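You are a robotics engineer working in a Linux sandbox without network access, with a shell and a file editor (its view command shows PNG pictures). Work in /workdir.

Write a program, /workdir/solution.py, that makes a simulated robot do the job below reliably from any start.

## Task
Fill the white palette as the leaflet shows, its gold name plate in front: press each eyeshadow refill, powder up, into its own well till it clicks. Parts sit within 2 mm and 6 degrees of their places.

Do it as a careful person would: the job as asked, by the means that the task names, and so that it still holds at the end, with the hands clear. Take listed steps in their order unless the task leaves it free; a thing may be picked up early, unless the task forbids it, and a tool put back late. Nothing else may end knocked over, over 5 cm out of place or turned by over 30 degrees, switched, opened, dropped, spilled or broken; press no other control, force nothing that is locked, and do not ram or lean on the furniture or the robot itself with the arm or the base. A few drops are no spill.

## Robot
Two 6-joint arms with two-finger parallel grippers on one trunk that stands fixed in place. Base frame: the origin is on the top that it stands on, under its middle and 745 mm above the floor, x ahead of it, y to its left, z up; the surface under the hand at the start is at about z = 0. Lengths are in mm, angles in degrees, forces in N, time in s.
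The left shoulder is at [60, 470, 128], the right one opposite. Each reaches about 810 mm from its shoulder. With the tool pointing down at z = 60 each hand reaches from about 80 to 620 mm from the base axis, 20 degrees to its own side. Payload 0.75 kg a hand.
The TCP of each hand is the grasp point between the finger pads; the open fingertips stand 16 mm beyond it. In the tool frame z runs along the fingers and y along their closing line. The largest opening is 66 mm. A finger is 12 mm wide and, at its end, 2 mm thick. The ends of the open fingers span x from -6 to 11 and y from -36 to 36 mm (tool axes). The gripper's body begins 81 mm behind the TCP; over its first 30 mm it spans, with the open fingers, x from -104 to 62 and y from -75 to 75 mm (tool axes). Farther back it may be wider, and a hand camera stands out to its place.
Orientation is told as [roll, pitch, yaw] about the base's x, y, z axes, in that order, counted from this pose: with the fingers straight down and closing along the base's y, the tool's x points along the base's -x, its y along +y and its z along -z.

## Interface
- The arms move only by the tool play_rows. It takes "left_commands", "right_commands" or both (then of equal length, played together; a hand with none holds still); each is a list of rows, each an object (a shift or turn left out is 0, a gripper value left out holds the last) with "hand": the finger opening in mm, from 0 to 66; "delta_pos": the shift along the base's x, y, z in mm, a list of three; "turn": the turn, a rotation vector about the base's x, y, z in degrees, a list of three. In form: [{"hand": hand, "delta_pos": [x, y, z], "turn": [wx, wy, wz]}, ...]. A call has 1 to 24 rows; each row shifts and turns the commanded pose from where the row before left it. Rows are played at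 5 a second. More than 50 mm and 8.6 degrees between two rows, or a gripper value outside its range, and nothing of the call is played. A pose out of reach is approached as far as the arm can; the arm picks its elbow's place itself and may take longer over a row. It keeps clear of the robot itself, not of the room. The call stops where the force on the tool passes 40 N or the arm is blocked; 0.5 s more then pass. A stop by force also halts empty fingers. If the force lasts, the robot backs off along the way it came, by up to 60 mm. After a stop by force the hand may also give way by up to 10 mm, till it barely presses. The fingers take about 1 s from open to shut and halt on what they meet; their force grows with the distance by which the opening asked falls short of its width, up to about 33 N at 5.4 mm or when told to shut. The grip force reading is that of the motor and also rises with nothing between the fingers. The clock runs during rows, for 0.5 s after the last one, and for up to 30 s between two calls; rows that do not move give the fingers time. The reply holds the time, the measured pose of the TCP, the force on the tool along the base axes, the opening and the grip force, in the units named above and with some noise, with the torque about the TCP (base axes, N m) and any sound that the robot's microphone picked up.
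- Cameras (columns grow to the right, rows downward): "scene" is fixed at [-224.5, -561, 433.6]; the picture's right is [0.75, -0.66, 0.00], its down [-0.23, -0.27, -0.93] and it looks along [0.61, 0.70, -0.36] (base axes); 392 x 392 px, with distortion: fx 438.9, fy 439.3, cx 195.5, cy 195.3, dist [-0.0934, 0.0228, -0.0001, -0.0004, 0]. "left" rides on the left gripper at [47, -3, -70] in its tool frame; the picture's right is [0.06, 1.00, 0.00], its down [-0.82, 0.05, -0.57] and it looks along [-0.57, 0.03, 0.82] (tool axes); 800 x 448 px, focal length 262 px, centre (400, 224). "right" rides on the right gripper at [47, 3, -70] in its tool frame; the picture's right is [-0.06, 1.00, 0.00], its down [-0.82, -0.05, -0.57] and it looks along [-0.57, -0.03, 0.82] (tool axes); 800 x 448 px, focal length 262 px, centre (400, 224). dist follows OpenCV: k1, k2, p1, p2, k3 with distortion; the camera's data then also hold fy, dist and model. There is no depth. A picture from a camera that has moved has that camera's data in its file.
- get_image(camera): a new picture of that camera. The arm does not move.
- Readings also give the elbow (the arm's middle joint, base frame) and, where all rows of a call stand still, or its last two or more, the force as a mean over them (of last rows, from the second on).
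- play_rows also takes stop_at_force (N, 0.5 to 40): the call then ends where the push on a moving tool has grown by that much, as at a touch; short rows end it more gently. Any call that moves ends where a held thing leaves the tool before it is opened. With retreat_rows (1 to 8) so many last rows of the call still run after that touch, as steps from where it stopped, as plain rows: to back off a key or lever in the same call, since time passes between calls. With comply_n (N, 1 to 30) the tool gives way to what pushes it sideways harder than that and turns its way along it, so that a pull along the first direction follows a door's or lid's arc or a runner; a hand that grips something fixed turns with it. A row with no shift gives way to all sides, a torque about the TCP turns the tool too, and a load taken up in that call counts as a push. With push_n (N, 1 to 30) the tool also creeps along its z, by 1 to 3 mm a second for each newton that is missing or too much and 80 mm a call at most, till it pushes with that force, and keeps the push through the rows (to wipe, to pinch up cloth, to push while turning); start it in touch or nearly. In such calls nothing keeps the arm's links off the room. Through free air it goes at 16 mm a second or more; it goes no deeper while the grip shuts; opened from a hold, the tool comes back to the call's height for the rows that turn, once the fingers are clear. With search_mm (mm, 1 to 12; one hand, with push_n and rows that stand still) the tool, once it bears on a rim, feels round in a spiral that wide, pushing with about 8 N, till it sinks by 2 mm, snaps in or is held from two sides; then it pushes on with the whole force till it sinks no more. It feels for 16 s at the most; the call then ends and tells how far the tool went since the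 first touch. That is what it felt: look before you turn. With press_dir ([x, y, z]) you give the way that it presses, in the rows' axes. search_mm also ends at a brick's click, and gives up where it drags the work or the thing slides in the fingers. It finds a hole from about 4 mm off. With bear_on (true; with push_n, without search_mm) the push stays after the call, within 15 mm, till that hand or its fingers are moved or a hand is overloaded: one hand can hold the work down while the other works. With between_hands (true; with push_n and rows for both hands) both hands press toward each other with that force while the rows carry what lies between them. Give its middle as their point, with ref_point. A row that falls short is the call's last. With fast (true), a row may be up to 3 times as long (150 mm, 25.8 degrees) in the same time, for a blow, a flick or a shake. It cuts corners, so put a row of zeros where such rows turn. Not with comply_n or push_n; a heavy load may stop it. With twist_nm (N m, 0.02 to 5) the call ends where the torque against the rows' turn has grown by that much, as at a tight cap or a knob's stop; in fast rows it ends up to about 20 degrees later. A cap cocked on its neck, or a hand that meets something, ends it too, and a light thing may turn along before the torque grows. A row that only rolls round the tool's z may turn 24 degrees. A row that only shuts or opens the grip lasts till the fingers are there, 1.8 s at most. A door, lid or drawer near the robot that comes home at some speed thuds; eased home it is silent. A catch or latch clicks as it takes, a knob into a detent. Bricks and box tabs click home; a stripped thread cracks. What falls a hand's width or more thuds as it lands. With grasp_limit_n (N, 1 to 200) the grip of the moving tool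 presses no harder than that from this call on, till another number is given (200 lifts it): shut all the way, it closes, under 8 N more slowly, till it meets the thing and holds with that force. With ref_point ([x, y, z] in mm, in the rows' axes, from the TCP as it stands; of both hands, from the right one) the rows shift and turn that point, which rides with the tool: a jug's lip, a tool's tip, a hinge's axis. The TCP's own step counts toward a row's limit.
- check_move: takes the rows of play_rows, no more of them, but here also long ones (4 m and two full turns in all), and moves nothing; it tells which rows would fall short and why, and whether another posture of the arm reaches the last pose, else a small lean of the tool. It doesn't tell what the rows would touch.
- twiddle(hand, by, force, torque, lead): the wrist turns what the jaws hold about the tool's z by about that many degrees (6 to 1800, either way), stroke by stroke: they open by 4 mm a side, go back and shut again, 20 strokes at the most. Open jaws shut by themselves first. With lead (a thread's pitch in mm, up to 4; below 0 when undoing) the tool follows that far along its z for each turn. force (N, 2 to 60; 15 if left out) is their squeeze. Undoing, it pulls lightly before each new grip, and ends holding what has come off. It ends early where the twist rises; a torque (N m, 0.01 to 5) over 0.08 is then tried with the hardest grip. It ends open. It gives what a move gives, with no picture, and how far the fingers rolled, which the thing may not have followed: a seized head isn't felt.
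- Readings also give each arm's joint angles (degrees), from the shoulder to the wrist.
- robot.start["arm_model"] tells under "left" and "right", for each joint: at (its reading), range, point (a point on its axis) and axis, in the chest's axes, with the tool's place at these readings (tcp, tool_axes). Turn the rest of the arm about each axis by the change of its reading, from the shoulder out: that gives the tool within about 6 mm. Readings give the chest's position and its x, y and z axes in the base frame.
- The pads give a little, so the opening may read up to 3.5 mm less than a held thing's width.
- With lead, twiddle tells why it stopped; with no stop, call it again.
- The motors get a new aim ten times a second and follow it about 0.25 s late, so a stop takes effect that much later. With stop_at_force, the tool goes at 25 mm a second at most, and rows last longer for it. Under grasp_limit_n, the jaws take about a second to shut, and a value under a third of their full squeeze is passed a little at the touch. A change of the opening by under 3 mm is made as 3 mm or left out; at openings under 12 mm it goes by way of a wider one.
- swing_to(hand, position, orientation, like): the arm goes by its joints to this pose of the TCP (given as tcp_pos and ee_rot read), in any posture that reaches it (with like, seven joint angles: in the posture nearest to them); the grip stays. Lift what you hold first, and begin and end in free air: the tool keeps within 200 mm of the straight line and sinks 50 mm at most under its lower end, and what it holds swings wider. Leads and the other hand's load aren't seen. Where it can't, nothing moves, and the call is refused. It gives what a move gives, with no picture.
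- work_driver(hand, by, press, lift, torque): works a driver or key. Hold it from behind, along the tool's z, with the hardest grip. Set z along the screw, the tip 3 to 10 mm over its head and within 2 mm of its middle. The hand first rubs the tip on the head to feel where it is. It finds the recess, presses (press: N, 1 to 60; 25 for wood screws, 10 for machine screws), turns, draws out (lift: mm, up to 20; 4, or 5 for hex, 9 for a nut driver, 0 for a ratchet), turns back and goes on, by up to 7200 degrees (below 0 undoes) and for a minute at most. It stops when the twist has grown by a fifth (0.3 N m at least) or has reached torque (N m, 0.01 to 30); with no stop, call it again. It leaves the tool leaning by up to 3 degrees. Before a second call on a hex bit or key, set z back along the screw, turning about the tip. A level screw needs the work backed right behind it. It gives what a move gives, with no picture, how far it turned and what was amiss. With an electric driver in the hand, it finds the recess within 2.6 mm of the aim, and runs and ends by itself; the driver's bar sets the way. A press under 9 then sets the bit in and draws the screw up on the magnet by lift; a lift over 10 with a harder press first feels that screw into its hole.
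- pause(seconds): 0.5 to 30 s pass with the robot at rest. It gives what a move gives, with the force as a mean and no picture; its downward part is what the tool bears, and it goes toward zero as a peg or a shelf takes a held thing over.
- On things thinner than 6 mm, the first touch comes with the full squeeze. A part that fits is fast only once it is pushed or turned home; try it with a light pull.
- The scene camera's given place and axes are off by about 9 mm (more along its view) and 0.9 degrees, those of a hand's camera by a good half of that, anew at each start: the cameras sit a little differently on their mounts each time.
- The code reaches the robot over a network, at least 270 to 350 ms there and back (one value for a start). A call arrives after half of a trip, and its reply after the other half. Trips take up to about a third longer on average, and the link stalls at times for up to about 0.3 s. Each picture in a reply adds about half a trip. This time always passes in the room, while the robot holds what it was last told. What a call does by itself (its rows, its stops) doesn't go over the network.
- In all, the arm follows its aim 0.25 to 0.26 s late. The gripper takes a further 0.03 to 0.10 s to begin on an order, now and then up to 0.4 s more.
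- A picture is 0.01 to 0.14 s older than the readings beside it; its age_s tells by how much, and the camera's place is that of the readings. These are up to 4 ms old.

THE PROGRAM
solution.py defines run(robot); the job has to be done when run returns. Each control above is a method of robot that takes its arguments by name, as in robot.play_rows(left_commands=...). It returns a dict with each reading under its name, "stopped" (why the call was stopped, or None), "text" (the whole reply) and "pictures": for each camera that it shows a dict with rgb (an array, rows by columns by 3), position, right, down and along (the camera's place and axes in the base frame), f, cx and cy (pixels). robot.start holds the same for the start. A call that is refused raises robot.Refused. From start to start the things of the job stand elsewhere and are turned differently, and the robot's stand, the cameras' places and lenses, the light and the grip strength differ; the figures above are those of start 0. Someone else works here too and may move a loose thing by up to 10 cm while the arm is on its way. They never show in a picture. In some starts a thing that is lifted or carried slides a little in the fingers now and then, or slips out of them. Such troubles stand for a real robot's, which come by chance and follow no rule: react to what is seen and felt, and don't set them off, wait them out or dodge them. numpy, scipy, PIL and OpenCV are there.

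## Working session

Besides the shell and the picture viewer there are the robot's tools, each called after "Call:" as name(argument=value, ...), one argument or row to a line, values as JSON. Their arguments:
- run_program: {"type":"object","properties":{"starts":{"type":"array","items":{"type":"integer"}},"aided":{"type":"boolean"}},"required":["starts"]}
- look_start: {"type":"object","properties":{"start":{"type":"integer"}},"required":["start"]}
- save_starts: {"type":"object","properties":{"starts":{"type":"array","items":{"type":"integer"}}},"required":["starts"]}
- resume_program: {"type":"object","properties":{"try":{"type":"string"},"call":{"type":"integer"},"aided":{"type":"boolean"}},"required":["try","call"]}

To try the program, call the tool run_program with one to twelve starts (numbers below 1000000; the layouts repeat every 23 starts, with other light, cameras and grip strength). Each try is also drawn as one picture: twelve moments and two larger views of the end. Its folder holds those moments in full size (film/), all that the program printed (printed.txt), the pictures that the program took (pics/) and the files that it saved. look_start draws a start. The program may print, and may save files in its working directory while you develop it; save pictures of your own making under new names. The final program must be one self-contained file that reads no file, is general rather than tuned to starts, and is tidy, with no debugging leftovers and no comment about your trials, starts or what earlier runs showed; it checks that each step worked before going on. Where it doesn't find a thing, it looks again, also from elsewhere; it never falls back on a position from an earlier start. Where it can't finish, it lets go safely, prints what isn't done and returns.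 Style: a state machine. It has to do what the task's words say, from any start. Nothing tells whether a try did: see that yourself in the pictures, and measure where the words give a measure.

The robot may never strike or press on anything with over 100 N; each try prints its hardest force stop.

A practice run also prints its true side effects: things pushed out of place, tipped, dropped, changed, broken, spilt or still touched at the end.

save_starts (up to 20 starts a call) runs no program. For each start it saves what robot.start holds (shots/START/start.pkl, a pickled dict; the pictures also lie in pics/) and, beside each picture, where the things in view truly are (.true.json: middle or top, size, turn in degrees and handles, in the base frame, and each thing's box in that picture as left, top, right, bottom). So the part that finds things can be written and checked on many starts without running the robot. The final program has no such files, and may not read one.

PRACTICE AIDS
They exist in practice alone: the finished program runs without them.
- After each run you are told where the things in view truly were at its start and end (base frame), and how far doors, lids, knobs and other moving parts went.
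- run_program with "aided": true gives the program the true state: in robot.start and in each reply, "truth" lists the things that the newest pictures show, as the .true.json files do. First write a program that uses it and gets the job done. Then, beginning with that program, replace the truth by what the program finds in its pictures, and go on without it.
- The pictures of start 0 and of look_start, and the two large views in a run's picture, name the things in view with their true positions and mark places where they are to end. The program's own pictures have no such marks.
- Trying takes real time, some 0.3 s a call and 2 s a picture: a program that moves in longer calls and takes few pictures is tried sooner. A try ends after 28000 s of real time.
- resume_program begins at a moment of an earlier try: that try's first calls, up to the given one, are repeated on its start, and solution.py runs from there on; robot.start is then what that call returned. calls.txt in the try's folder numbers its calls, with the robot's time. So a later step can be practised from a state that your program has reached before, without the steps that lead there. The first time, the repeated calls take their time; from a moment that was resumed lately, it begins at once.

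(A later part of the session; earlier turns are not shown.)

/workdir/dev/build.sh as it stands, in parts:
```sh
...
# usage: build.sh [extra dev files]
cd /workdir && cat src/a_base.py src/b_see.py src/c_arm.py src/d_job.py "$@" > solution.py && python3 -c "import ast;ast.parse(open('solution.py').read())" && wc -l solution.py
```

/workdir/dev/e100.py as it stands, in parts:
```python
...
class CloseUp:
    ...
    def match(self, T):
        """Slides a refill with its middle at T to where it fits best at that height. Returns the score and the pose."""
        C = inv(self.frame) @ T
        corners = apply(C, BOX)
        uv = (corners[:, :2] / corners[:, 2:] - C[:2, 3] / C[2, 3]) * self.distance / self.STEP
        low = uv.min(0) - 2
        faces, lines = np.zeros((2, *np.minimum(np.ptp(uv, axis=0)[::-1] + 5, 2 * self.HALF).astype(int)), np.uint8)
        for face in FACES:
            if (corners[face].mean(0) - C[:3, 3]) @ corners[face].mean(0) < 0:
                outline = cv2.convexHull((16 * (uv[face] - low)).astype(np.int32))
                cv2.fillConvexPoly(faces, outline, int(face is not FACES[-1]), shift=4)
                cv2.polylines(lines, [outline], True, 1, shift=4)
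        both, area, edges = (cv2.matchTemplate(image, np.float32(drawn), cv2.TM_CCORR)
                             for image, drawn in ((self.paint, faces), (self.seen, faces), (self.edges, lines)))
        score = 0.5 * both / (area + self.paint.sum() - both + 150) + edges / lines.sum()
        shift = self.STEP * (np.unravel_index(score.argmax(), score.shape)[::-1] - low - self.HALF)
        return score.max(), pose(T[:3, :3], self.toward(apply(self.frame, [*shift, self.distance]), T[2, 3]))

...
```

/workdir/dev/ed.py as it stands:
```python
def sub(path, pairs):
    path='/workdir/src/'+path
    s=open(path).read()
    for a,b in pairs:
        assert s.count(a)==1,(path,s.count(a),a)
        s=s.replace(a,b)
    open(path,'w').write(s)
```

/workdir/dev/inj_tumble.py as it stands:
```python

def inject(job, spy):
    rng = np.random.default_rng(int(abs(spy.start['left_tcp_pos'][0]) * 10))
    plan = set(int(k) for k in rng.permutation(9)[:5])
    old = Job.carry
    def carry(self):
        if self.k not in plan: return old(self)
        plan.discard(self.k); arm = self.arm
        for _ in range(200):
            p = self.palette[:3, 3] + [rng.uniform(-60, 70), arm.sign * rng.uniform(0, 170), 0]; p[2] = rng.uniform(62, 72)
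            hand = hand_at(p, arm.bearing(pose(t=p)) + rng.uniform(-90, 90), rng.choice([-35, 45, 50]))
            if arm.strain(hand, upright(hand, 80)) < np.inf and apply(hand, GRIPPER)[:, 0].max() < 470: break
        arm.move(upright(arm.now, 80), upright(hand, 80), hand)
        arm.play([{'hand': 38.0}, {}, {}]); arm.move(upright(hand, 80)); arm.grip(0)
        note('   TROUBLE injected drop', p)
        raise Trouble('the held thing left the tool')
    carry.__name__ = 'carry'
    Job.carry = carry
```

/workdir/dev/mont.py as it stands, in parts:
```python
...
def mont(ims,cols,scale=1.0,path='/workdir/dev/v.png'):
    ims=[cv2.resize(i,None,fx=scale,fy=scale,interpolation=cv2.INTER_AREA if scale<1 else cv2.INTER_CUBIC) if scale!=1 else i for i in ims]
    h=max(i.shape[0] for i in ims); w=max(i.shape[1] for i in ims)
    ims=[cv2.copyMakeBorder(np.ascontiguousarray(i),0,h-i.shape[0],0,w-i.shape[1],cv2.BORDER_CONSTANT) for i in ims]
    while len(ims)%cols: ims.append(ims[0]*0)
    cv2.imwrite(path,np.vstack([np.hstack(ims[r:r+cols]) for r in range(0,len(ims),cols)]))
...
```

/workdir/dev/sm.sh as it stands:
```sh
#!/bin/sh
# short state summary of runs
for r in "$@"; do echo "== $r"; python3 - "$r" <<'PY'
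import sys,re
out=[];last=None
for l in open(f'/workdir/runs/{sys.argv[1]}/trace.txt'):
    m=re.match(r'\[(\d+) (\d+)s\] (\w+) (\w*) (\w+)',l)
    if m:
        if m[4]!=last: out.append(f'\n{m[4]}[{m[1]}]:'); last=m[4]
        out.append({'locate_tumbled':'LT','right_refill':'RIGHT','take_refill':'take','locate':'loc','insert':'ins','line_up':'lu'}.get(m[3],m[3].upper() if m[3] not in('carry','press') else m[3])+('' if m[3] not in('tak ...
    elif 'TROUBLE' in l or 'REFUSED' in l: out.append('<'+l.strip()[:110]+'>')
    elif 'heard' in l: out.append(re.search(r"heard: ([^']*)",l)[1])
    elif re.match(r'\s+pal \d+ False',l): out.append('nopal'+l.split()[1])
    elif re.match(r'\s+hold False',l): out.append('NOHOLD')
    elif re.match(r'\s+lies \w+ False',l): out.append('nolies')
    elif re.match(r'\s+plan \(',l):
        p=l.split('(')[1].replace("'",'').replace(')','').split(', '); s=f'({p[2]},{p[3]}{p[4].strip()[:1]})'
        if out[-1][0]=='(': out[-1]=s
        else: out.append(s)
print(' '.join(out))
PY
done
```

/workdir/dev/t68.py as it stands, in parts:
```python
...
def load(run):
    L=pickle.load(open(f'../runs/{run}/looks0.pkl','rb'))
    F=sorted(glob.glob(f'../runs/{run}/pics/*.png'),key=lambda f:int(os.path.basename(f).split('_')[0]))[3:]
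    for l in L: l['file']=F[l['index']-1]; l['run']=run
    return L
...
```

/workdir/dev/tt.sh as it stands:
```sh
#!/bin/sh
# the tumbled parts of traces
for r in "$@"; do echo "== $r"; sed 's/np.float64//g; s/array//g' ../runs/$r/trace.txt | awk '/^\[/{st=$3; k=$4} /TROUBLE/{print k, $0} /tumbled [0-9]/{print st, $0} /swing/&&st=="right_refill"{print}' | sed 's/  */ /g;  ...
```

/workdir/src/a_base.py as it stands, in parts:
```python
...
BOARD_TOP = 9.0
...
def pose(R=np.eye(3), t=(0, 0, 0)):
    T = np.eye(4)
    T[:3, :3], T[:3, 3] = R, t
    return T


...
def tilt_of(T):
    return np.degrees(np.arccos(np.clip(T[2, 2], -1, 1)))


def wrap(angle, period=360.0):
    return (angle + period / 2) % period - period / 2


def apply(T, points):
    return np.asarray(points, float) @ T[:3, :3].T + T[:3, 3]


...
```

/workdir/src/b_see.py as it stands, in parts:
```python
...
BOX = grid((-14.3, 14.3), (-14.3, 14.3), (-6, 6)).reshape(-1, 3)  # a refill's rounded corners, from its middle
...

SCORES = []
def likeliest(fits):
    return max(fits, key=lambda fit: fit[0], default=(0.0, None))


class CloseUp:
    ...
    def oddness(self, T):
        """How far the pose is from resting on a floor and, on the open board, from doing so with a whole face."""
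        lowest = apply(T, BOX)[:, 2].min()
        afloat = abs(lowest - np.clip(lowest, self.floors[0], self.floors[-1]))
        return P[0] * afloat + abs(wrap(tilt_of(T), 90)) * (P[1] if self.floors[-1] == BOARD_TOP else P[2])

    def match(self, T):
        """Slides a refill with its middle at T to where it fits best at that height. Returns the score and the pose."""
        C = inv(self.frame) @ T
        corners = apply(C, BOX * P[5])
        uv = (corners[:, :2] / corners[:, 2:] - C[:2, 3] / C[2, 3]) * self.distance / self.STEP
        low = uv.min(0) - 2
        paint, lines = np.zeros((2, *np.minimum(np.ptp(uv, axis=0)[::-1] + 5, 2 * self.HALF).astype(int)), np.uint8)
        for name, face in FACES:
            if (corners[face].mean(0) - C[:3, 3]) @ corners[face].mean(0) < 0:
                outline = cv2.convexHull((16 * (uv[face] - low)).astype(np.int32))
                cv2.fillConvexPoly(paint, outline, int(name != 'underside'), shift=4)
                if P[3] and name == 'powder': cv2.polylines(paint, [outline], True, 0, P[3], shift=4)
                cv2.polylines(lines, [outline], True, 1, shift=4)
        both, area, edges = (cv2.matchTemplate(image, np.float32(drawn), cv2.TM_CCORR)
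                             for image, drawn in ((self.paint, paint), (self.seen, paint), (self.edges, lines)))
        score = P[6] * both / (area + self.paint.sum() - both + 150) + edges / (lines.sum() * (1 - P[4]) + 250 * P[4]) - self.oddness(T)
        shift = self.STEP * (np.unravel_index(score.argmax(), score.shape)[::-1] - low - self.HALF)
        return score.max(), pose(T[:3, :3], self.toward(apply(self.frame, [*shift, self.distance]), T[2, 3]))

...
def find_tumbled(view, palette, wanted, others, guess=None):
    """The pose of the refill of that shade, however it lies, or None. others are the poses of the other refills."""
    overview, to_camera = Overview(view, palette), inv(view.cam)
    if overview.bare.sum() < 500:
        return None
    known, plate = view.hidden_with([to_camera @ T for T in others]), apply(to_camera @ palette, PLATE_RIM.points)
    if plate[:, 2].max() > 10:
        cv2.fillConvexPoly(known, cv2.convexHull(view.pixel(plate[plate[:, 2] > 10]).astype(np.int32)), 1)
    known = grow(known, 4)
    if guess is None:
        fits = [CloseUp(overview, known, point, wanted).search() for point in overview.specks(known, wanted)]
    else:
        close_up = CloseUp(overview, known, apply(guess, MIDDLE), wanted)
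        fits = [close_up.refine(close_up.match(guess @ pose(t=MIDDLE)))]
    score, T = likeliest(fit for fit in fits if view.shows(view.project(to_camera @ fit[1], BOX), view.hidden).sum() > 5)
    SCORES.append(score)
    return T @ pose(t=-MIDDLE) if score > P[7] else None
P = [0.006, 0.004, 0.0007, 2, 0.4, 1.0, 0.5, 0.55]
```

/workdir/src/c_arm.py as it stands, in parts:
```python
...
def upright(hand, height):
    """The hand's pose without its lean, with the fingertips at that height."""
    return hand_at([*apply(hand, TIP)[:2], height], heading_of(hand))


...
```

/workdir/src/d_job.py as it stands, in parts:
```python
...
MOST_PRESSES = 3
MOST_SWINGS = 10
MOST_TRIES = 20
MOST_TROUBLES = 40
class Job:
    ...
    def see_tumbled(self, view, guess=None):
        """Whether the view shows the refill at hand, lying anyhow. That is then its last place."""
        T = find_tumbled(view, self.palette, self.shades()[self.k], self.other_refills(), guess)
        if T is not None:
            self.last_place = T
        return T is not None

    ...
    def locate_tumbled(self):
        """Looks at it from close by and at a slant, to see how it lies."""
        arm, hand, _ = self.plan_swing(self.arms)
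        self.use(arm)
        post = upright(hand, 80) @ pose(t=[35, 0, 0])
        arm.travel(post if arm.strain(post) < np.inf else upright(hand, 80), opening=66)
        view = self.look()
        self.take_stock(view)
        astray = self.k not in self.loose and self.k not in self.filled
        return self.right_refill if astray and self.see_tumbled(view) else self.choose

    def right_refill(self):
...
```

```bash
cd /workdir/dev; cat > e111.py <<'EOF'
from ed import sub
sub('b_see.py',[
("SCORES = []\ndef likeliest","def likeliest"),
("return P[0] * afloat + abs(wrap(tilt_of(T), 90)) * (P[1] if self.floors[-1] == BOARD_TOP else P[2])",
 "return 0.01 * afloat + abs(wrap(tilt_of(T), 90)) * (0.004 if self.floors[-1] == BOARD_TOP else 0.0007)"),
("apply(C, BOX * P[5])","apply(C, BOX)"),
("                if P[3] and name == 'powder': cv2.polylines(paint, [outline], True, 0, P[3], shift=4)\n                cv2.polylines(lines, [outline], True, 1, shift=4)\n",
 "                cv2.polylines(lines, [outline], True, 1, shift=4)\n                if name == 'powder':\n                    cv2.polylines(paint, [outline], True, 0, 2, shift=4)\n"),
("score = P[6] * both / (area + self.paint.sum() - both + 150) + edges / (lines.sum() * (1 - P[4]) + 250 * P[4]) - self.oddness(T)",
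 "score = 0.5 * both / (area + self.paint.sum() - both + 150) + edges / lines.sum() - self.oddness(T)"),
("    SCORES.append(score)\n",""),
("score > P[7] else None\nP = [0.006, 0.004, 0.0007, 2, 0.4, 1.0, 0.5, 0.55]\n","score > 0.555 else None\n"),
])
EOF
PYTHONPATH=. python3 e111.py; cd ..; tail -50 src/b_see.py; cat >> dev/spy.py <<'EOF'
SCORES = []
_old_likeliest = likeliest
def likeliest(fits):
    r = _old_likeliest(fits); SCORES[:] = [r[0]]; return r
EOF
cat >> dev/t64.py <<'EOF'
SCORES = []
_old_likeliest = likeliest
def likeliest(fits):
    r = _old_likeliest(fits); SCORES[:] = [r[0]]; return r
EOF
awk 'length>128{print FILENAME": "FNR": "length}' src/*.py; sh dev/build.sh dev/spy.py dev/inj_tumble.py
```

```text
    def match(self, T):
        """Slides a refill with its middle at T to where it fits best at that height. Returns the score and the pose."""
        C = inv(self.frame) @ T
        corners = apply(C, BOX)
        uv = (corners[:, :2] / corners[:, 2:] - C[:2, 3] / C[2, 3]) * self.distance / self.STEP
        low = uv.min(0) - 2
        paint, lines = np.zeros((2, *np.minimum(np.ptp(uv, axis=0)[::-1] + 5, 2 * self.HALF).astype(int)), np.uint8)
        for name, face in FACES:
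            if (corners[face].mean(0) - C[:3, 3]) @ corners[face].mean(0) < 0:
                outline = cv2.convexHull((16 * (uv[face] - low)).astype(np.int32))
                cv2.fillConvexPoly(paint, outline, int(name != 'underside'), shift=4)
                cv2.polylines(lines, [outline], True, 1, shift=4)
                if name == 'powder':
                    cv2.polylines(paint, [outline], True, 0, 2, shift=4)
        both, area, edges = (cv2.matchTemplate(image, np.float32(drawn), cv2.TM_CCORR)
                             for image, drawn in ((self.paint, paint), (self.seen, paint), (self.edges, lines)))
        score = 0.5 * both / (area + self.paint.sum() - both + 150) + edges / lines.sum() - self.oddness(T)
        shift = self.STEP * (np.unravel_index(score.argmax(), score.shape)[::-1] - low - self.HALF)
        return score.max(), pose(T[:3, :3], self.toward(apply(self.frame, [*shift, self.distance]), T[2, 3]))

    def refine(self, fit):
        for step in (8, 8, 4, 4, 2):
            for *spin, farther in step * np.r_[np.eye(4), -np.eye(4)]:
                R, middle = fit[1][:3, :3], fit[1][:3, 3]
                fit = likeliest([fit, self.match(pose(turn(spin) @ R, middle + farther * unit(middle - self.eye)))])
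        return fit

    def search(self):
        """The score and the pose of the middle of the refill that fits best."""
        fits = [self.match(pose(R, self.toward(self.point, z + (BOX @ R[2]).max()))) for R in LIES for z in self.floors]
        return likeliest(map(self.refine, sorted(fits, key=lambda fit: -fit[0])[:8]))


def find_tumbled(view, palette, wanted, others, guess=None):
    """The pose of the refill of that shade, however it lies, or None. others are the poses of the other refills."""
    overview, to_camera = Overview(view, palette), inv(view.cam)
    if overview.bare.sum() < 500:
        return None
    known, plate = view.hidden_with([to_camera @ T for T in others]), apply(to_camera @ palette, PLATE_RIM.points)
    if plate[:, 2].max() > 10:
        cv2.fillConvexPoly(known, cv2.convexHull(view.pixel(plate[plate[:, 2] > 10]).astype(np.int32)), 1)
    known = grow(known, 4)
    if guess is None:
        fits = [CloseUp(overview, known, point, wanted).search() for point in overview.specks(known, wanted)]
    else:
        close_up = CloseUp(overview, known, apply(guess, MIDDLE), wanted)
        fits = [close_up.refine(close_up.match(guess @ pose(t=MIDDLE)))]
    score, T = likeliest(fit for fit in fits if view.shows(view.project(to_camera @ fit[1], BOX), view.hidden).sum() > 5)
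    return T @ pose(t=-MIDDLE) if score > 0.555 else None
1716 solution.py
```

Call:
run_program(
  starts=[624,625,626,627],
  aided=true,
)

```text
start 624: the program ran to its end; ended at 913 s after 399 calls; force stops 0; side effects: none; picture: runs/035_start624/film.png
truly, at the start (base frame, mm): white refill palette middle [297.0, 60.0, 17.0], turned -90.0 degrees; cream eyeshadow refill middle [365.0, -165.0, 16.0], turned -90.0 degrees; pink eyeshadow refill middle [233.0, 201.0, 16.0], turned -39.0 degrees; gold eyeshadow refill middle [245.0, -95.0, 16.0], turned -90.0 degrees; orange eyeshadow refill middle [365.0, 285.0, 16.0], turned -90.0 degrees; red eyeshadow refill middle [351.0, 197.0, 16.0], turned 117.0 degrees; purple eyeshadow refill middle [245.0, -165.0, 16.0], turned -90.0 degrees; teal eyeshadow refill middle [226.0, 277.0, 16.0], turned -93.0 degrees; brown eyeshadow refill middle [355.0, -114.0, 16.0], turned -79.0 degrees; black eyeshadow refill middle [305.0, 250.0, 16.0], turned -90.0 degrees; grey work board middle [325.0, 60.0, 5.0], turned -90.0 degrees; palette leaflet middle [596.0, 51.0, 133.0], turned -89.0 degrees
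truly, at the end (base frame, mm): white refill palette middle [311.0, 52.0, 17.0], turned -92.0 degrees; cream eyeshadow refill middle [367.0, 97.0, 25.0], turned -1.0 degrees; pink eyeshadow refill middle [365.0, 51.0, 25.0], turned 179.0 degrees; gold eyeshadow refill middle [364.0, 5.0, 25.0], turned -91.0 degrees; orange eyeshadow refill middle [321.0, 98.0, 25.0], turned 179.0 degrees; red eyeshadow refill middle [319.0, 52.0, 25.0], turned 179.0 degrees; purple eyeshadow refill middle [318.0, 6.0, 25.0], turned -92.0 degrees; teal eyeshadow refill middle [275.0, 99.0, 25.0], turned -91.0 degrees; brown eyeshadow refill middle [273.0, 53.0, 25.0], turned -2.0 degrees; black eyeshadow refill middle [272.0, 7.0, 25.0], turned -90.0 degrees; grey work board middle [325.0, 60.0, 5.0], turned -90.0 degrees
carry: the left arm cannot reach [249. -94.  96.]
carry: the held thing left the tool
carry: the held thing left the tool
carry: the held thing left the tool
carry: the right arm stopped: stopped in row 17 (right hand): the held thing left the tool; the commanded pose is now the measured one
All refills have clicked into their wells.
calls 399 t 913 cpu 124

start 625: the program ran to its end; ended at 1585 s after 608 calls; force stops 0; side effects: none; picture: runs/035_start625/film.png
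truly, at the start (base frame, mm): white refill palette middle [289.0, -16.0, 17.0], turned 172.0 degrees; cream eyeshadow refill middle [365.0, -265.0, 16.0], turned -90.0 degrees; pink eyeshadow refill middle [245.0, 115.0, 16.0], turned -90.0 degrees; gold eyeshadow refill middle [245.0, -195.0, 16.0], turned -90.0 degrees; orange eyeshadow refill middle [365.0, 185.0, 16.0], turned -90.0 degrees; red eyeshadow refill middle [365.0, 115.0, 16.0], turned -90.0 degrees; purple eyeshadow refill middle [245.0, -265.0, 16.0], turned -90.0 degrees; teal eyeshadow refill middle [251.0, 199.0, 16.0], turned -55.0 degrees; brown eyeshadow refill middle [365.0, -195.0, 16.0], turned -90.0 degrees; black eyeshadow refill middle [305.0, 150.0, 16.0], turned -90.0 degrees; grey work board middle [325.0, -40.0, 5.0], turned -90.0 degrees; palette leaflet middle [592.0, -40.0, 133.0], turned -90.0 degrees
truly, at the end (base frame, mm): white refill palette middle [305.0, -13.0, 17.0], turned -88.0 degrees; cream eyeshadow refill middle [357.0, 35.0, 25.0], turned 1.0 degrees; pink eyeshadow refill middle [359.0, -11.0, 25.0], turned -88.0 degrees; gold eyeshadow refill middle [360.0, -57.0, 25.0], turned -88.0 degrees; orange eyeshadow refill middle [311.0, 34.0, 25.0], turned -177.0 degrees; red eyeshadow refill middle [236.0, -127.0, 24.0], turned 2.0 degrees; purple eyeshadow refill middle [315.0, -58.0, 25.0], turned -88.0 degrees; teal eyeshadow refill middle [265.0, 32.0, 25.0], turned -178.0 degrees; brown eyeshadow refill middle [267.0, -14.0, 25.0], turned 92.0 degrees; black eyeshadow refill middle [269.0, -60.0, 25.0], turned 2.0 degrees; grey work board middle [325.0, -40.0, 5.0], turned -90.0 degrees
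carry: the held thing left the tool
carry: the held thing left the tool
carry: the held thing left the tool
carry: the held thing left the tool
carry: the held thing left the tool
Not done: well 5, its refill did not click in after many tries.
calls 608 t 1584 cpu 236

start 626: the program ran to its end; ended at 750 s after 337 calls; force stops 0; side effects: none; picture: runs/035_start626/film.png
truly, at the start (base frame, mm): white refill palette middle [297.0, -40.0, 17.0], turned -90.0 degrees; cream eyeshadow refill middle [380.0, -259.0, 16.0], turned 161.0 degrees; pink eyeshadow refill middle [245.0, 115.0, 16.0], turned -90.0 degrees; gold eyeshadow refill middle [253.0, -191.0, 16.0], turned -60.0 degrees; orange eyeshadow refill middle [365.0, 185.0, 16.0], turned -90.0 degrees; red eyeshadow refill middle [365.0, 115.0, 16.0], turned -90.0 degrees; purple eyeshadow refill middle [245.0, -265.0, 16.0], turned -90.0 degrees; teal eyeshadow refill middle [245.0, 185.0, 16.0], turned -90.0 degrees; brown eyeshadow refill middle [365.0, -195.0, 16.0], turned -90.0 degrees; black eyeshadow refill middle [305.0, 150.0, 16.0], turned -90.0 degrees; grey work board middle [325.0, -40.0, 5.0], turned -90.0 degrees; palette leaflet middle [592.0, -40.0, 133.0], turned -90.0 degrees
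truly, at the end (base frame, mm): white refill palette middle [314.0, -35.0, 17.0], turned -89.0 degrees; cream eyeshadow refill middle [367.0, 12.0, 25.0], turned 180.0 degrees; pink eyeshadow refill middle [368.0, -34.0, 25.0], turned -90.0 degrees; gold eyeshadow refill middle [369.0, -80.0, 25.0], turned 0.0 degrees; orange eyeshadow refill middle [321.0, 11.0, 25.0], turned -178.0 degrees; red eyeshadow refill middle [322.0, -35.0, 25.0], turned 91.0 degrees; purple eyeshadow refill middle [323.0, -81.0, 25.0], turned -89.0 degrees; teal eyeshadow refill middle [275.0, 10.0, 25.0], turned 2.0 degrees; brown eyeshadow refill middle [276.0, -36.0, 25.0], turned 0.0 degrees; black eyeshadow refill middle [277.0, -82.0, 25.0], turned -89.0 degrees
carry: the right arm cannot reach [244. 122.  96.]
carry: the held thing left the tool
carry: the held thing left the tool
carry: the held thing left the tool
carry: the held thing left the tool
All refills have clicked into their wells.
calls 337 t 750 cpu 96

start 627: the program ran to its end; ended at 1055 s after 448 calls; force stops 0; side effects: none; picture: runs/035_start627/film.png
truly, at the start (base frame, mm): white refill palette middle [297.0, -40.0, 17.0], turned -90.0 degrees; cream eyeshadow refill middle [349.0, -249.0, 16.0], turned 64.0 degrees; pink eyeshadow refill middle [245.0, 115.0, 16.0], turned -90.0 degrees; gold eyeshadow refill middle [245.0, -195.0, 16.0], turned -90.0 degrees; orange eyeshadow refill middle [365.0, 185.0, 16.0], turned -90.0 degrees; red eyeshadow refill middle [365.0, 115.0, 16.0], turned -90.0 degrees; purple eyeshadow refill middle [245.0, -265.0, 16.0], turned -90.0 degrees; teal eyeshadow refill middle [251.0, 167.0, 16.0], turned -75.0 degrees; brown eyeshadow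 refill middle [365.0, -195.0, 16.0], turned -90.0 degrees; black eyeshadow refill middle [305.0, 150.0, 16.0], turned -90.0 degrees; grey work board middle [325.0, -40.0, 5.0], turned -90.0 degrees; palette leaflet middle [600.0, -23.0, 133.0], turned -90.0 degrees
truly, at the end (base frame, mm): white refill palette middle [311.0, -41.0, 17.0], turned -87.0 degrees; cream eyeshadow refill middle [363.0, 7.0, 25.0], turned 92.0 degrees; pink eyeshadow refill middle [365.0, -39.0, 25.0], turned -88.0 degrees; gold eyeshadow refill middle [367.0, -85.0, 25.0], turned 3.0 degrees; orange eyeshadow refill middle [317.0, 5.0, 25.0], turned 94.0 degrees; red eyeshadow refill middle [319.0, -41.0, 25.0], turned -87.0 degrees; purple eyeshadow refill middle [321.0, -87.0, 25.0], turned 93.0 degrees; teal eyeshadow refill middle [271.0, 3.0, 25.0], turned 3.0 degrees; brown eyeshadow refill middle [274.0, -210.0, 24.0], turned 17.0 degrees; black eyeshadow refill middle [275.0, -89.0, 25.0], turned -177.0 degrees
carry: the held thing left the tool
carry: the held thing left the tool
carry: the held thing left the tool
carry: the held thing left the tool
carry: the held thing left the tool
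Not done: well 8, its refill did not click in after many tries.
calls 448 t 1055 cpu 148
```

```bash
cd /workdir/dev; sh sm.sh 035_start625 035_start627 | cut -c1-900; sh tt.sh 035_start627 | tail -50
```

```text
== 035_start625

[0]: BEGIN SURVEY TURN_PALETTE 
gold[19]: loc (0,44) take/r <TROUBLE injected drop [274.8 -32.8  64.7]> RECOVER SURVEY nolies LT nolies RIGHT SURVEY loc (0,44) take/r carry lu ins press/r snap 
pink[76]: loc (12,44) take/l carry lu ins press/l snap 
cream[100]: loc (24,44) nopal103 (24,44) take/r carry lu ins press/r snap 
purple[124]: loc (0,44) take/r carry lu ins press/r snap 
red[147]: loc (12,44) take/l <TROUBLE injected drop [299.6 107.8  69.4]> RECOVER SURVEY nolies LT nolies RIGHT SURVEY nolies LT nolies SURVEY nolies LT nolies SURVEY nolies LT nolies SURVEY nolies LT nolies SURVEY nolies LT nolies SURVEY nolies LT nolies SURVEY nolies LT nolies SURVEY nolies LT nolies SURVEY nolies LT nolies SURVEY nolies nolies nolies loc (24,44) nopal229 (12,44) take/r carry lu ins carry lu ins carry lu ins carry SET_DOWN loc (12,44) nolies SURVEY nolies nolies nolies nolies nolies nolies nolies nolies nolies nolies nolies nolies nolies loc (12,44) nolies SURVEY nolies nolies nolies nolies nolies nolies nolies nolies nolies nolies nolies nolies nolies loc (12,44) nolies SURVEY nolies nolies nolies nolies nolies nolies nolies nolies nolies nolies nolies nolies nolies loc (12,44) nolies 
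orange[396]: loc (0,44) nopal399 (0,44) take/l carry lu ins press/l snap 
black[421]: loc (12,44) take/l <TROUBLE injected drop [303.6 154.6  67.2]> RECOVER SURVEY loc (12,44) take/l carry lu ins press/l snap 
brown[462]: loc (0,44) take/r <TROUBLE injected drop [ 338.7 -128.3   65.9]> RECOVER SURVEY loc (0,44) take/r carry lu ins press/r snap 
teal[504]: loc (0,44) take/l <TROUBLE injected drop [309.7  62.7  62.2]> RECOVER SURVEY nolies nolies LT nolies RIGHT nopal530 SURVEY nolies LT nolies RIGHT SURVEY nolies LT nolies RIGHT SURVEY loc (0,44) take/l carry lu ins press/l snap 
[603]: INSPECT nolies FINISH
== 035_start627

[0]: BEGIN nopal0 nopal0 SURVEY 
gold[8]: loc (0,44) take/r <TROUBLE injected drop [ 261.8 -180.7   62.2]> RECOVER SURVEY loc (0,44) take/r carry lu ins press/r snap 
pink[49]: loc (12,44) nopal51 (12,44) take/r carry lu ins press/r snap 
cream[72]: loc (24,44) nopal74 (24,44) take/r carry lu ins press/r snap 
purple[95]: loc (0,44) take/r <TROUBLE injected drop [289.7 -63.7  64.4]> RECOVER SURVEY nolies LT nolies RIGHT SURVEY loc (12,44) take/r carry lu ins press/r snap 
red[153]: loc (12,44) take/l carry lu ins press/l snap 
orange[177]: loc (0,44) nopal179 (0,44) take/l <TROUBLE injected drop [323.   20.1  66.8]> RECOVER SURVEY nolies LT nolies RIGHT nopal199 SURVEY nolies LT nolies RIGHT nopal218 SURVEY loc (0,44) take/l carry lu ins press/l snap 
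black[253]: loc (24,44) take/l carry lu ins press/l snap 
brown[277]: loc (0,44) take/r <TROUBLE injected drop [ 263.  -191.5   71. ]> RECOVER SURVEY nolies LT loc (0,44) nolies SURVEY nolies LT loc (0,44) nolies SURVEY nolies LT loc (0,44) nolies SURVEY nolies LT loc (0,44) nolies SURVEY nolies LT loc (0,44) nolies SURVEY nolies LT loc (0,44) nolies SURVEY nolies LT loc (0,44) nolies SURVEY nolies LT loc (0,44) nolies SURVEY nolies LT loc (0,44) nolies SURVEY nolies LT 
teal[351]: loc (0,44) take/l <TROUBLE injected drop [360.   19.7  66.8]> RECOVER SURVEY nolies LT nolies RIGHT SURVEY nolies LT nolies RIGHT SURVEY nolies LT nolies RIGHT SURVEY loc (0,44) take/l carry lu ins press/l snap 
[445]: INSPECT FINISH
== 035_start627
gold TROUBLE injected drop [261.8 -180.7 62.2]
purple TROUBLE injected drop [289.7 -63.7 64.4]
 sv 112 0.87 ([266.6, -61.5, 26. ]), 4, 48) true ([266, -60, 32], 51, 0)
 LT 114 0.9 ([268.1, -64.4, 29.4]), 4, 48) true ([266, -60, 32], 51, 0)
 swing right [([268.1, -64.4, 29.4]), -15, 0), ([243.6, 68.8, 15.5]), -11, 0)] ends 4
 RR 117 0.84 ([267. , -64.9, 29.4]), 4, 48) true ([266, -60, 32], 51, 0)
orange TROUBLE injected drop [323. 20.1 66.8]
 sv 194 0.66 ([327.1, -13.4, 36.8]), 174, 80) true ([329, -13, 37], 77, 158)
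 LT 196 0.78 ([322.5, -13.1, 40.8]), 155, -11) true ([329, -13, 37], 77, 158)
 swing left [([322.5, -13.1, 40.8]), 53, 45), ([323.6, 84.8, 15.5]), 54, -33)] ends 96
 RR 199 0.81 ([322.8, -7.3, 31.4]), 156, -11) true ([329, -13, 37], 77, 158)
 sv 212 0.87 ([323.7, 86.6, 23.3]), 90, 112) true ([328, 90, 24], 110, 90)
 LT 214 0.77 ([324.2, 86. , 23.3]), 92, -66) true ([328, 90, 24], 110, 90)
 swing left [([324.2, 86. , 23.3]), 79, 12), ([331.6, 84.8, 15.5]), 54, -33)] ends 47
 RR 218 0.95 ([322. , 89.2, 23.3]), 90, -66) true ([328, 90, 24], 110, 90)
brown TROUBLE injected drop [263. -191.5 71. ]
 sv 295 0.83 ([274.7, -214.2, 23.3]), 88, 16) true ([274, -210, 24], 17, 90)
 sv 301 0.81 ([274.2, -213.6, 25.2]), 91, 14) true ([274, -210, 24], 17, 90)
 sv 307 0.78 ([274.8, -213. , 25.2]), 91, 14) true ([274, -210, 24], 17, 90)
 sv 313 0.8 ([274.2, -213.6, 25.2]), 90, 14) true ([274, -210, 24], 17, 90)
 sv 319 0.8 ([273.9, -213.6, 25.2]), 91, 14) true ([274, -210, 24], 17, 90)
 sv 325 0.79 ([274.3, -213.5, 25.2]), 90, 14) true ([274, -210, 24], 17, 90)
 sv 331 0.8 ([274. , -213.5, 25.2]), 91, 14) true ([274, -210, 24], 17, 90)
 sv 337 0.78 ([274.5, -213.9, 25.2]), 89, 14) true ([274, -210, 24], 17, 90)
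 sv 343 0.8 ([274.3, -213.4, 25.2]), 90, 14) true ([274, -210, 24], 17, 90)
 sv 349 0.8 ([274.3, -213.3, 25.2]), 90, 14) true ([274, -210, 24], 17, 90)
teal TROUBLE injected drop [360. 19.7 66.8]
 sv 369 0.72 ([434.2, 34.5, 15. ]), 178, 40) true ([439, 33, 16], -144, 180)
 LT 371 0.74 ([437.7, 30.9, 15. ]), 180, 38) true ([439, 33, 16], -144, 180)
 swing left [([437.7, 30.9, 15. ]), -92, 0), ([243.6, 84.8, 15.5]), 4, 0)] ends 180
 RR 374 0.63 ([435.7, 31.5, 15. ]), 180, 38) true ([439, 33, 16], -144, 180)
 sv 386 0.69 ([240.7, 87.2, 17. ]), 174, 30) true ([247, 89, 16], -64, 180)
 LT 388 0.8 ([243.2, 84.3, 15. ]), 180, 30) true ([247, 89, 16], -64, 180)
 swing left [([243.2, 84.3, 15. ]), -87, 45), ([235.6, 68.8, 15.5]), -52, -33)] ends 102
 RR 391 0.92 ([250.2, 82.2, 15. ]), 180, 30) true ([247, 89, 16], -64, 180)
 sv 404 0.83 ([236.7, 58.8, 25.2]), 90, 152) true ([241, 62, 24], -33, 90)
 LT 406 0.71 ([237.7, 57.8, 23.3]), 90, 150) true ([241, 62, 24], -33, 90)
 swing left [([237.7, 57.8, 23.3]), -54, 45), ([235.6, 68.8, 15.5]), -52, -33)] ends 12
 RR 409 0.74 ([249. , 58.2, 23.3]), 90, 150) true ([241, 62, 24], -33, 90)
```

```bash
cd /workdir/dev; sh tt.sh 035_start625 | sed -n 1,45p; grep -n "locate_tumbled brown" -A8 ../runs/035_start627/trace.txt | sed 's/np.float64//g; s/array//g' | head -24 | cut -c1-230; grep -n "locate red" -A25 ../runs/035_start625/trace.txt | sed 's/np.float64//g; s/array//g' | sed -n 27,75p | cut -c1-200
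```

```text
== 035_start625
gold TROUBLE injected drop [274.8 -32.8 64.7]
 sv 36 0.84 ([276.8, -17. , 28.4]), 12, 4) true ([273, -16, 32], -84, 0)
 LT 38 0.87 ([276.7, -18.9, 32.5]), 0, 4) true ([273, -16, 32], -84, 0)
 swing right [([276.7, -18.9, 32.5]), 29, 0), ([260.3, -143.3, 15.5]), 1, 0)] ends 0
 RR 41 0.85 ([275.7, -18.6, 30.6]), 2, 4) true ([273, -16, 32], -84, 0)
red TROUBLE injected drop [299.6 107.8 69.4]
 sv 165 0.83 ([289.1, 118.4, 15. ]), 0, 44) true ([286, 121, 22], -43, 31)
 LT 167 0.83 ([287.9, 122.4, 23.3]), 93, 134) true ([286, 121, 22], -43, 31)
 swing left [([287.9, 122.4, 23.3]), -79, 12), ([236.3, 104.7, 15.5]), -54, -33)] ends 48
 RR 170 0.81 ([288.9, 122.5, 23.3]), 90, 134) true ([286, 121, 22], -43, 31)
 sv 182 0.82 ([235.4, 98.9, 25.2]), 93, -28) true ([234, 101, 24], -28, 90)
 LT 184 0 False true ([234, 101, 24], -28, 90)
 sv 186 0.85 ([235.1, 96.3, 25.2]), 85, -29) true ([234, 101, 24], -28, 90)
 LT 188 0 False true ([234, 101, 24], -28, 90)
 sv 190 0.85 ([235.1, 96.3, 25.2]), 85, -29) true ([234, 101, 24], -28, 90)
 LT 192 0 False true ([234, 101, 24], -28, 90)
 sv 194 0.85 ([235.5, 96.7, 25.2]), 95, 150) true ([234, 101, 24], -28, 90)
 LT 196 0 False true ([234, 101, 24], -28, 90)
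 sv 198 0.83 ([235.7, 98.4, 25.2]), 91, -28) true ([234, 101, 24], -28, 90)
 LT 200 0 False true ([234, 101, 24], -28, 90)
 sv 202 0.85 ([235.3, 96.8, 25.2]), 96, 152) true ([234, 101, 24], -28, 90)
 LT 204 0 False true ([234, 101, 24], -28, 90)
 sv 206 0.83 ([235.6, 98.7, 25.2]), 91, -28) true ([234, 101, 24], -28, 90)
 LT 208 0 False true ([234, 101, 24], -28, 90)
 sv 210 0.84 ([235.1, 96.5, 25.2]), 96, 152) true ([234, 101, 24], -28, 90)
 LT 212 0 False true ([234, 101, 24], -28, 90)
 sv 214 0.82 ([235.1, 98.7, 25.2]), 91, -28) true ([234, 101, 24], -28, 90)
 LT 216 0 False true ([234, 101, 24], -28, 90)
 sv 218 0.84 ([235.1, 96.8, 25.2]), 95, 152) true ([234, 101, 24], -28, 90)
 sv 220 0.84 ([234.7, 97.9, 25.2]), 90, -30) true ([234, 101, 24], -28, 90)
 sv 223 0.83 ([234.7, 99.3, 23.3]), 90, -30) true ([234, 101, 24], -28, 90)
 sv 275 0.91 ([238.8, -130.2, 23.3]), 90, 0) true ([235, -127, 24], 2, 90)
 sv 277 0.91 ([238.8, -130.1, 23.3]), 90, 0) true ([235, -127, 24], 2, 90)
 sv 280 0.92 ([240.4, -129.7, 25.3]), 90, -176) true ([235, -127, 24], 2, 90)
 sv 282 0.86 ([240.5, -131.6, 23.3]), 90, 0) true ([235, -127, 24], 2, 90)
 sv 285 0.83 ([228.7, -125.9, 24.6]), 92, 4) true ([235, -127, 24], 2, 90)
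 sv 288 0.76 ([236. , -128.9, 23.3]), 90, 0) true ([235, -127, 24], 2, 90)
 sv 291 0 False true ([235, -127, 24], 2, 90)
 sv 294 0 False true ([235, -127, 24], 2, 90)
 sv 297 0 False true ([235, -127, 24], 2, 90)
 sv 300 0.82 ([237.3, -131.7, 23.3]), 90, 0) true ([235, -127, 24], 2, 90)
 sv 303 0.83 ([230.8, -128.2, 23.3]), 90, 0) true ([235, -127, 24], 2, 90)
 sv 306 0.49 False true ([235, -127, 24], 2, 90)
 sv 309 0 False true ([235, -127, 24], 2, 90)
243:[295 667s] locate_tumbled brown right
244-     swing right [(([ 274.7, -214.2,   23.3]), 58, 45), (([235.6,  76.8,  15.5]), 107, -33)] ends 10
245-     pal 297 (([311.8, -39.9]), (-89.4), ([-1.2, -2.5]), (-1.3)) true ([308.0, -37.0, 17.0], -88.0)
246-     stock {'teal': (255, 163), 'brown': (273, -213)} true ([274.0, -210.0, 24.0], 17.0, 90)
247-[297 674s] locate brown right
248-     plan ('right', 15, 0, 44, '')
249-     pal 299 (([311.4, -40.6]), (-88.9), ([-1.6, -3.2]), (1.8)) true ([308.0, -37.0, 17.0], -88.0)
250-     lies brown False ([274.0, -210.0, 24.0], 17.0, 90)
251-     stock {'teal': (255, 163)} true ([274.0, -210.0, 24.0], 17.0, 90)
--
257:[301 684s] locate_tumbled brown right
258-     swing right [(([ 274.2, -213.6,   25.2]), 55, 45), (([235.6,  76.8,  15.5]), 107, -33)] ends 13
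259-     pal 303 (([312.3, -40. ]), (-89.4), ([-1.1, -2.6]), (-1.1)) true ([308.0, -37.0, 17.0], -88.0)
260-     stock {'teal': (255, 163), 'brown': (272, -212)} true ([274.0, -210.0, 24.0], 17.0, 90)
261-[303 690s] locate brown right
262-     plan ('right', 15, 0, 44, '')
263-     pal 305 (([311.7, -40.8]), (-89.0), ([-1.7, -3.1]), (2.0)) true ([308.0, -37.0, 17.0], -88.0)
264-     lies brown False ([274.0, -210.0, 24.0], 17.0, 90)
265-     stock {'teal': (255, 163)} true ([274.0, -210.0, 24.0], 17.0, 90)
--
271:[307 700s] locate_tumbled brown right
272-     swing right [(([ 274.8, -213. ,   25.2]), 55, 45), (([235.6,  76.8,  15.5]), 107, -33)] ends 13
273-     pal 309 (([312. , -39.8]), (-89.4), ([-1.1, -2.5]), (-1.3)) true ([308.0, -37.0, 17.0], -88.0)
274-     stock {'teal': (255, 163), 'brown': (273, -211)} true ([274.0, -210.0, 24.0], 17.0, 90)
--
259:[227 570s] locate red right
260-     plan ('right', 79, 24, 44, '')
261-     pal 229 False true ([295.0, -11.0, 17.0], -87.0)
262-     stock {'brown': (371, -204), 'black': (243, 112), 'orange': (369, 181), 'teal': (256, 197), 'red': (238, 99)} true ([234.0, 101.0, 24.0], -28.0, 90)
263-     plan ('right', 61, 12, 44, '')
264-[229 578s] take_refill red right
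265-[236 596s] carry red right
266-     pal 238 (([297.5, -14.1]), (-88.7), ([ 1.9, -0.8]), (-0.6)) true ([295.0, -11.0, 17.0], -87.0)
267-     hold True [-3.3  0.   0.6  0.  -0.2  0. ] at [-15.9   7.   50.2] [ 9.1  8.5 -0.4] z [33.  37.4 37.7] 28.8
268-[238 599s] line_up red right
269-     pal 240 (([297.2, -14.3]), (-88.7), ([ 1.8, -0.8]), (-0.9)) true ([295.0, -11.0, 17.0], -87.0)
270-     hold True [-3.3  0.   0.6  0.  -0.2  0. ] at [-6.4  6.  28.5] [9.2 9.2 0. ] z [11.1 15.8 15.9] 28.8
271-[240 603s] insert red right
272-     pal 245 (([298. , -12.8]), (-88.5), ([ 1.9, -0.7]), (-0.6)) true ([296.0, -10.0, 17.0], -87.0)
273-     hold True [-3.3  0.   0.6  0.  -0.2  0. ] at [ 3.8 -2.2 12.7] [ 9.3  8.7 -0.1] z [-4.6 -0.1  0.2] 28.8
274-[246 615s] carry red right
275-     pal 248 (([298.8, -13.2]), (-88.7), ([ 1.8, -0.7]), (-0.9)) true ([296.0, -10.0, 17.0], -87.0)
276-     hold True [-3.3  0.   0.6  0.  -0.2  0. ] at [-11.4  12.3  51.6] [8.9 9.  0.4] z [34.2 38.9 38.9] 28.8
277-[248 617s] line_up red right
278-     pal 250 (([298.6, -13.2]), (-88.7), ([ 1.9, -0.7]), (-0.9)) true ([296.0, -10.0, 17.0], -87.0)
279-     hold True [-3.3  0.   0.6  0.  -0.2  0. ] at [-6.3  5.8 29.4] [ 8.9  8.9 -0.1] z [12.1 16.7 16.7] 28.8
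280-[250 620s] insert red right
281-     pal 254 (([299.5, -11.8]), (-88.5), ([ 2. , -0.8]), (-0.7)) true ([297.0, -9.0, 17.0], -87.0)
282-     hold True [-3.3  0.   0.6  0.  -0.2  0. ] at [ 3.9 -2.2 12.7] [ 9.1  8.9 -0.1] z [-4.7 -0.   0. ] 28.8
283-[255 631s] carry red right
284-     pal 257 (([300. , -12.1]), (-88.6), ([ 1.9, -0.6]), (-1.0)) true ([297.0, -9.0, 17.0], -87.0)
--
298:[271 662s] locate red right
299-     plan ('right', 92, 12, 44, '')
300-     pal 273 (([303.2, -11.2]), (-88.5), ([ 1.5, -0.9]), (0.9)) true ([299.0, -7.0, 17.0], -87.0)
301-     lies red False ([235.0, -127.0, 24.0], 2.0, 90)
302-     stock {'brown': (371, -204), 'black': (243, 112), 'orange': (369, 181), 'teal': (256, 197)} true ([235.0, -127.0, 24.0], 2.0, 90)
303-[273 664s] survey red right
304-     pal 275 (([304.6, -12.3]), (-88.8), ([ 1.5, -0.4]), (-0.4)) true ([299.0, -7.0, 17.0], -87.0)
305-     lies red False ([235.0, -127.0, 24.0], 2.0, 90)
306-     stock {'brown': (366, -201), 'black': (243, 112), 'orange': (369, 181), 'teal': (256, 197)} true ([235.0, -127.0, 24.0], 2.0, 90)
307-     tumbled 275 0.91 (([ 238.8, -130.2,   23.3]), 90, 0) true ([235.0, -127.0, 24.0], 2.0, 90)
308-     pal 277 (([305.7, -12.7]), (-89.3), ([1.7, 0. ]), (-0.3)) true ([299.0, -7.0, 17.0], -87.0)
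309-     lies red False ([235.0, -127.0, 24.0], 2.0, 90)
310-     stock {'brown': (366, -201), 'black': (243, 112), 'orange': (369, 181), 'teal': (256, 197)} true ([235.0, -127.0, 24.0], 2.0, 90)
311-     tumbled 277 0.91 (([ 238.8, -130.1,   23.3]), 90, 0) true ([235.0, -127.0, 24.0], 2.0, 90)
312-     pal 280 (([305.2, -12.5]), (-88.8), ([ 1.2, -0.5]), (-0.8)) true ([299.0, -7.0, 17.0], -87.0)
313-     lies red False ([235.0, -127.0, 24.0], 2.0, 90)
314-     stock {'brown': (368, -202), 'black': (243, 112), 'orange': (369, 181), 'teal': (256, 197)} true ([235.0, -127.0, 24.0], 2.0, 90)
315-     tumbled 280 0.92 (([ 240.4, -129.7,   25.3]), 90, -176) true ([235.0, -127.0, 24.0], 2.0, 90)
316-     pal 282 (([307. , -13.3]), (-88.9), ([ 1.1, -0.6]), (-0.3)) true ([299.0, -7.0, 17.0], -87.0)
317-     lies red False ([235.0, -127.0, 24.0], 2.0, 90)
318-     stock {'brown': (371, -203), 'black': (243, 112), 'orange': (369, 181), 'teal': (256, 197)} true ([235.0, -127.0, 24.0], 2.0, 90)
```

```bash
cd /workdir/dev; cat mont.py; cat > t70.py <<'EOF'
from t68 import *
ims=[]
for run,ns in (('035_start627',(295,297,299)),('035_start625',None)):
    L=load(run)
    if ns is None: sel=[l for l in L if l['k']==4 and l['state']=='locate_tumbled'][:3]
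    else: sel=[l for l in L if l['n'] in ns]
    for l in sel:
        im=cv2.imread(l['file']); cv2.putText(im,f"{run[-3:]} {l['n']} {l['state']}",(5,20),0,0.7,(0,255,255),2); ims.append(im)
mont(ims,2,0.9)
EOF
python3 t70.py
```

```text
import cv2,numpy as np,sys,glob
def mont(ims,cols,scale=1.0,path='/workdir/dev/v.png'):
    ims=[cv2.resize(i,None,fx=scale,fy=scale,interpolation=cv2.INTER_AREA if scale<1 else cv2.INTER_CUBIC) if scale!=1 else i for i in ims]
    h=max(i.shape[0] for i in ims); w=max(i.shape[1] for i in ims)
    ims=[cv2.copyMakeBorder(np.ascontiguousarray(i),0,h-i.shape[0],0,w-i.shape[1],cv2.BORDER_CONSTANT) for i in ims]
    while len(ims)%cols: ims.append(ims[0]*0)
    cv2.imwrite(path,np.vstack([np.hstack(ims[r:r+cols]) for r in range(0,len(ims),cols)]))
if __name__=='__main__':
    d=sys.argv[1]; cols=int(sys.argv[2]); sc=float(sys.argv[3])
    fs=sorted(glob.glob(d+'/pics/*.png'))
    fs=[f for f in fs if not f.split('/')[-1].startswith('000')]
    idx=[int(a) for a in sys.argv[4:]] or range(len(fs))
    ims=[]
    for i in idx:
        im=cv2.imread(fs[i])
        if 'scene' not in fs[i]: im=im[::-1,::-1].copy()
        cv2.putText(im,f'{i} '+fs[i].split('/')[-1],(5,20),0,0.7,(0,255,255),2)
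        ims.append(im)
    mont(ims,cols,sc)
```

View /workdir/dev/v.png

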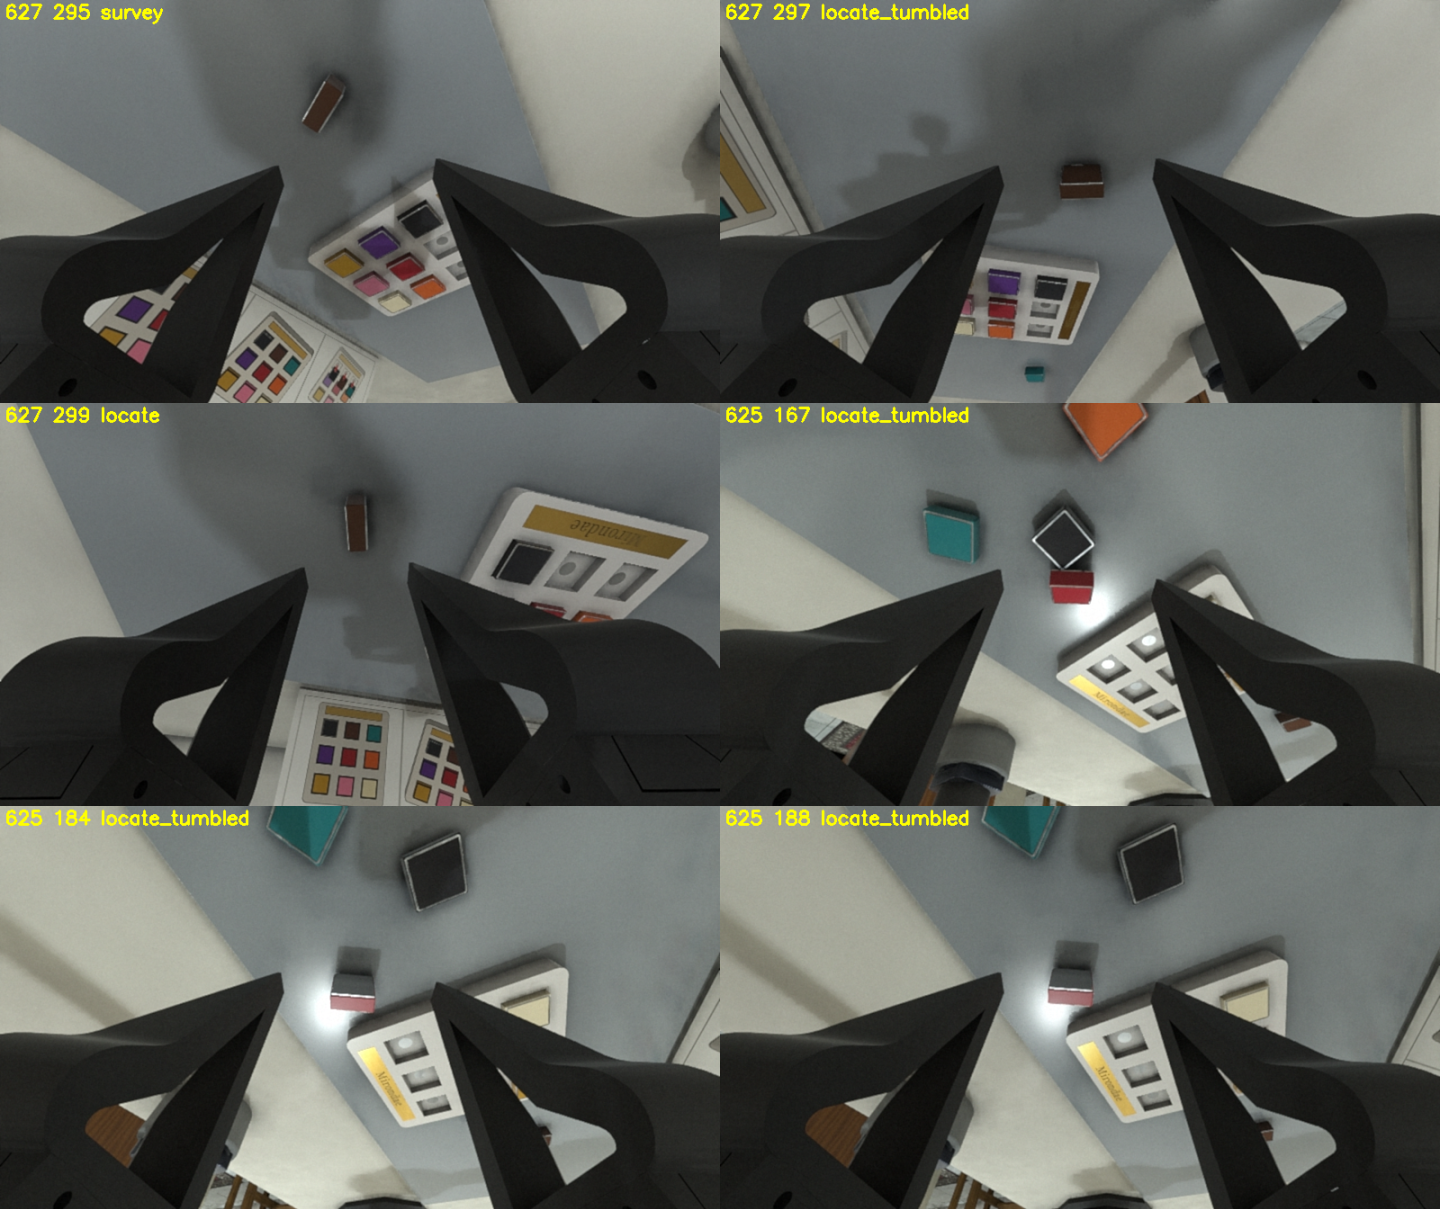

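```bash
cd /workdir/dev; cat > e112.py <<'EOF'
from ed import sub
sub('d_job.py',[
('''        """Looks at it from close by and at a slant, to see how it lies."""
''','''        """Looks at it from close by to see how it lies, each time at another slant, since glare may hide its colour."""
'''),
("        post = upright(hand, 80) @ pose(t=[35, 0, 0])\n","        post = upright(hand, 80) @ pose(t=[(0, 35, 70)[self.tries['swing', self.k] % 3], 0, 0])\n"),
('''        astray = self.k not in self.loose and self.k not in self.filled
        return self.right_refill if astray and self.see_tumbled(view) else self.choose
''','''        if self.k in self.filled or not self.see_tumbled(view) or (self.k in self.loose and tilt_of(self.last_place) < 45):
            return self.choose
        self.loose.pop(self.k, None)  # at a slant, one that stands on its side can pass for a flat one
        return self.right_refill
'''),
("MOST_SWINGS = 10","MOST_SWINGS = 14"),
("MOST_TRIES = 20","MOST_TRIES = 24"),
])
EOF
PYTHONPATH=. python3 e112.py; cd ..; awk 'length>128{print FILENAME": "FNR": "length}' src/*.py; sh dev/build.sh dev/spy.py dev/inj_tumble.py
```

```text
1718 solution.py
```

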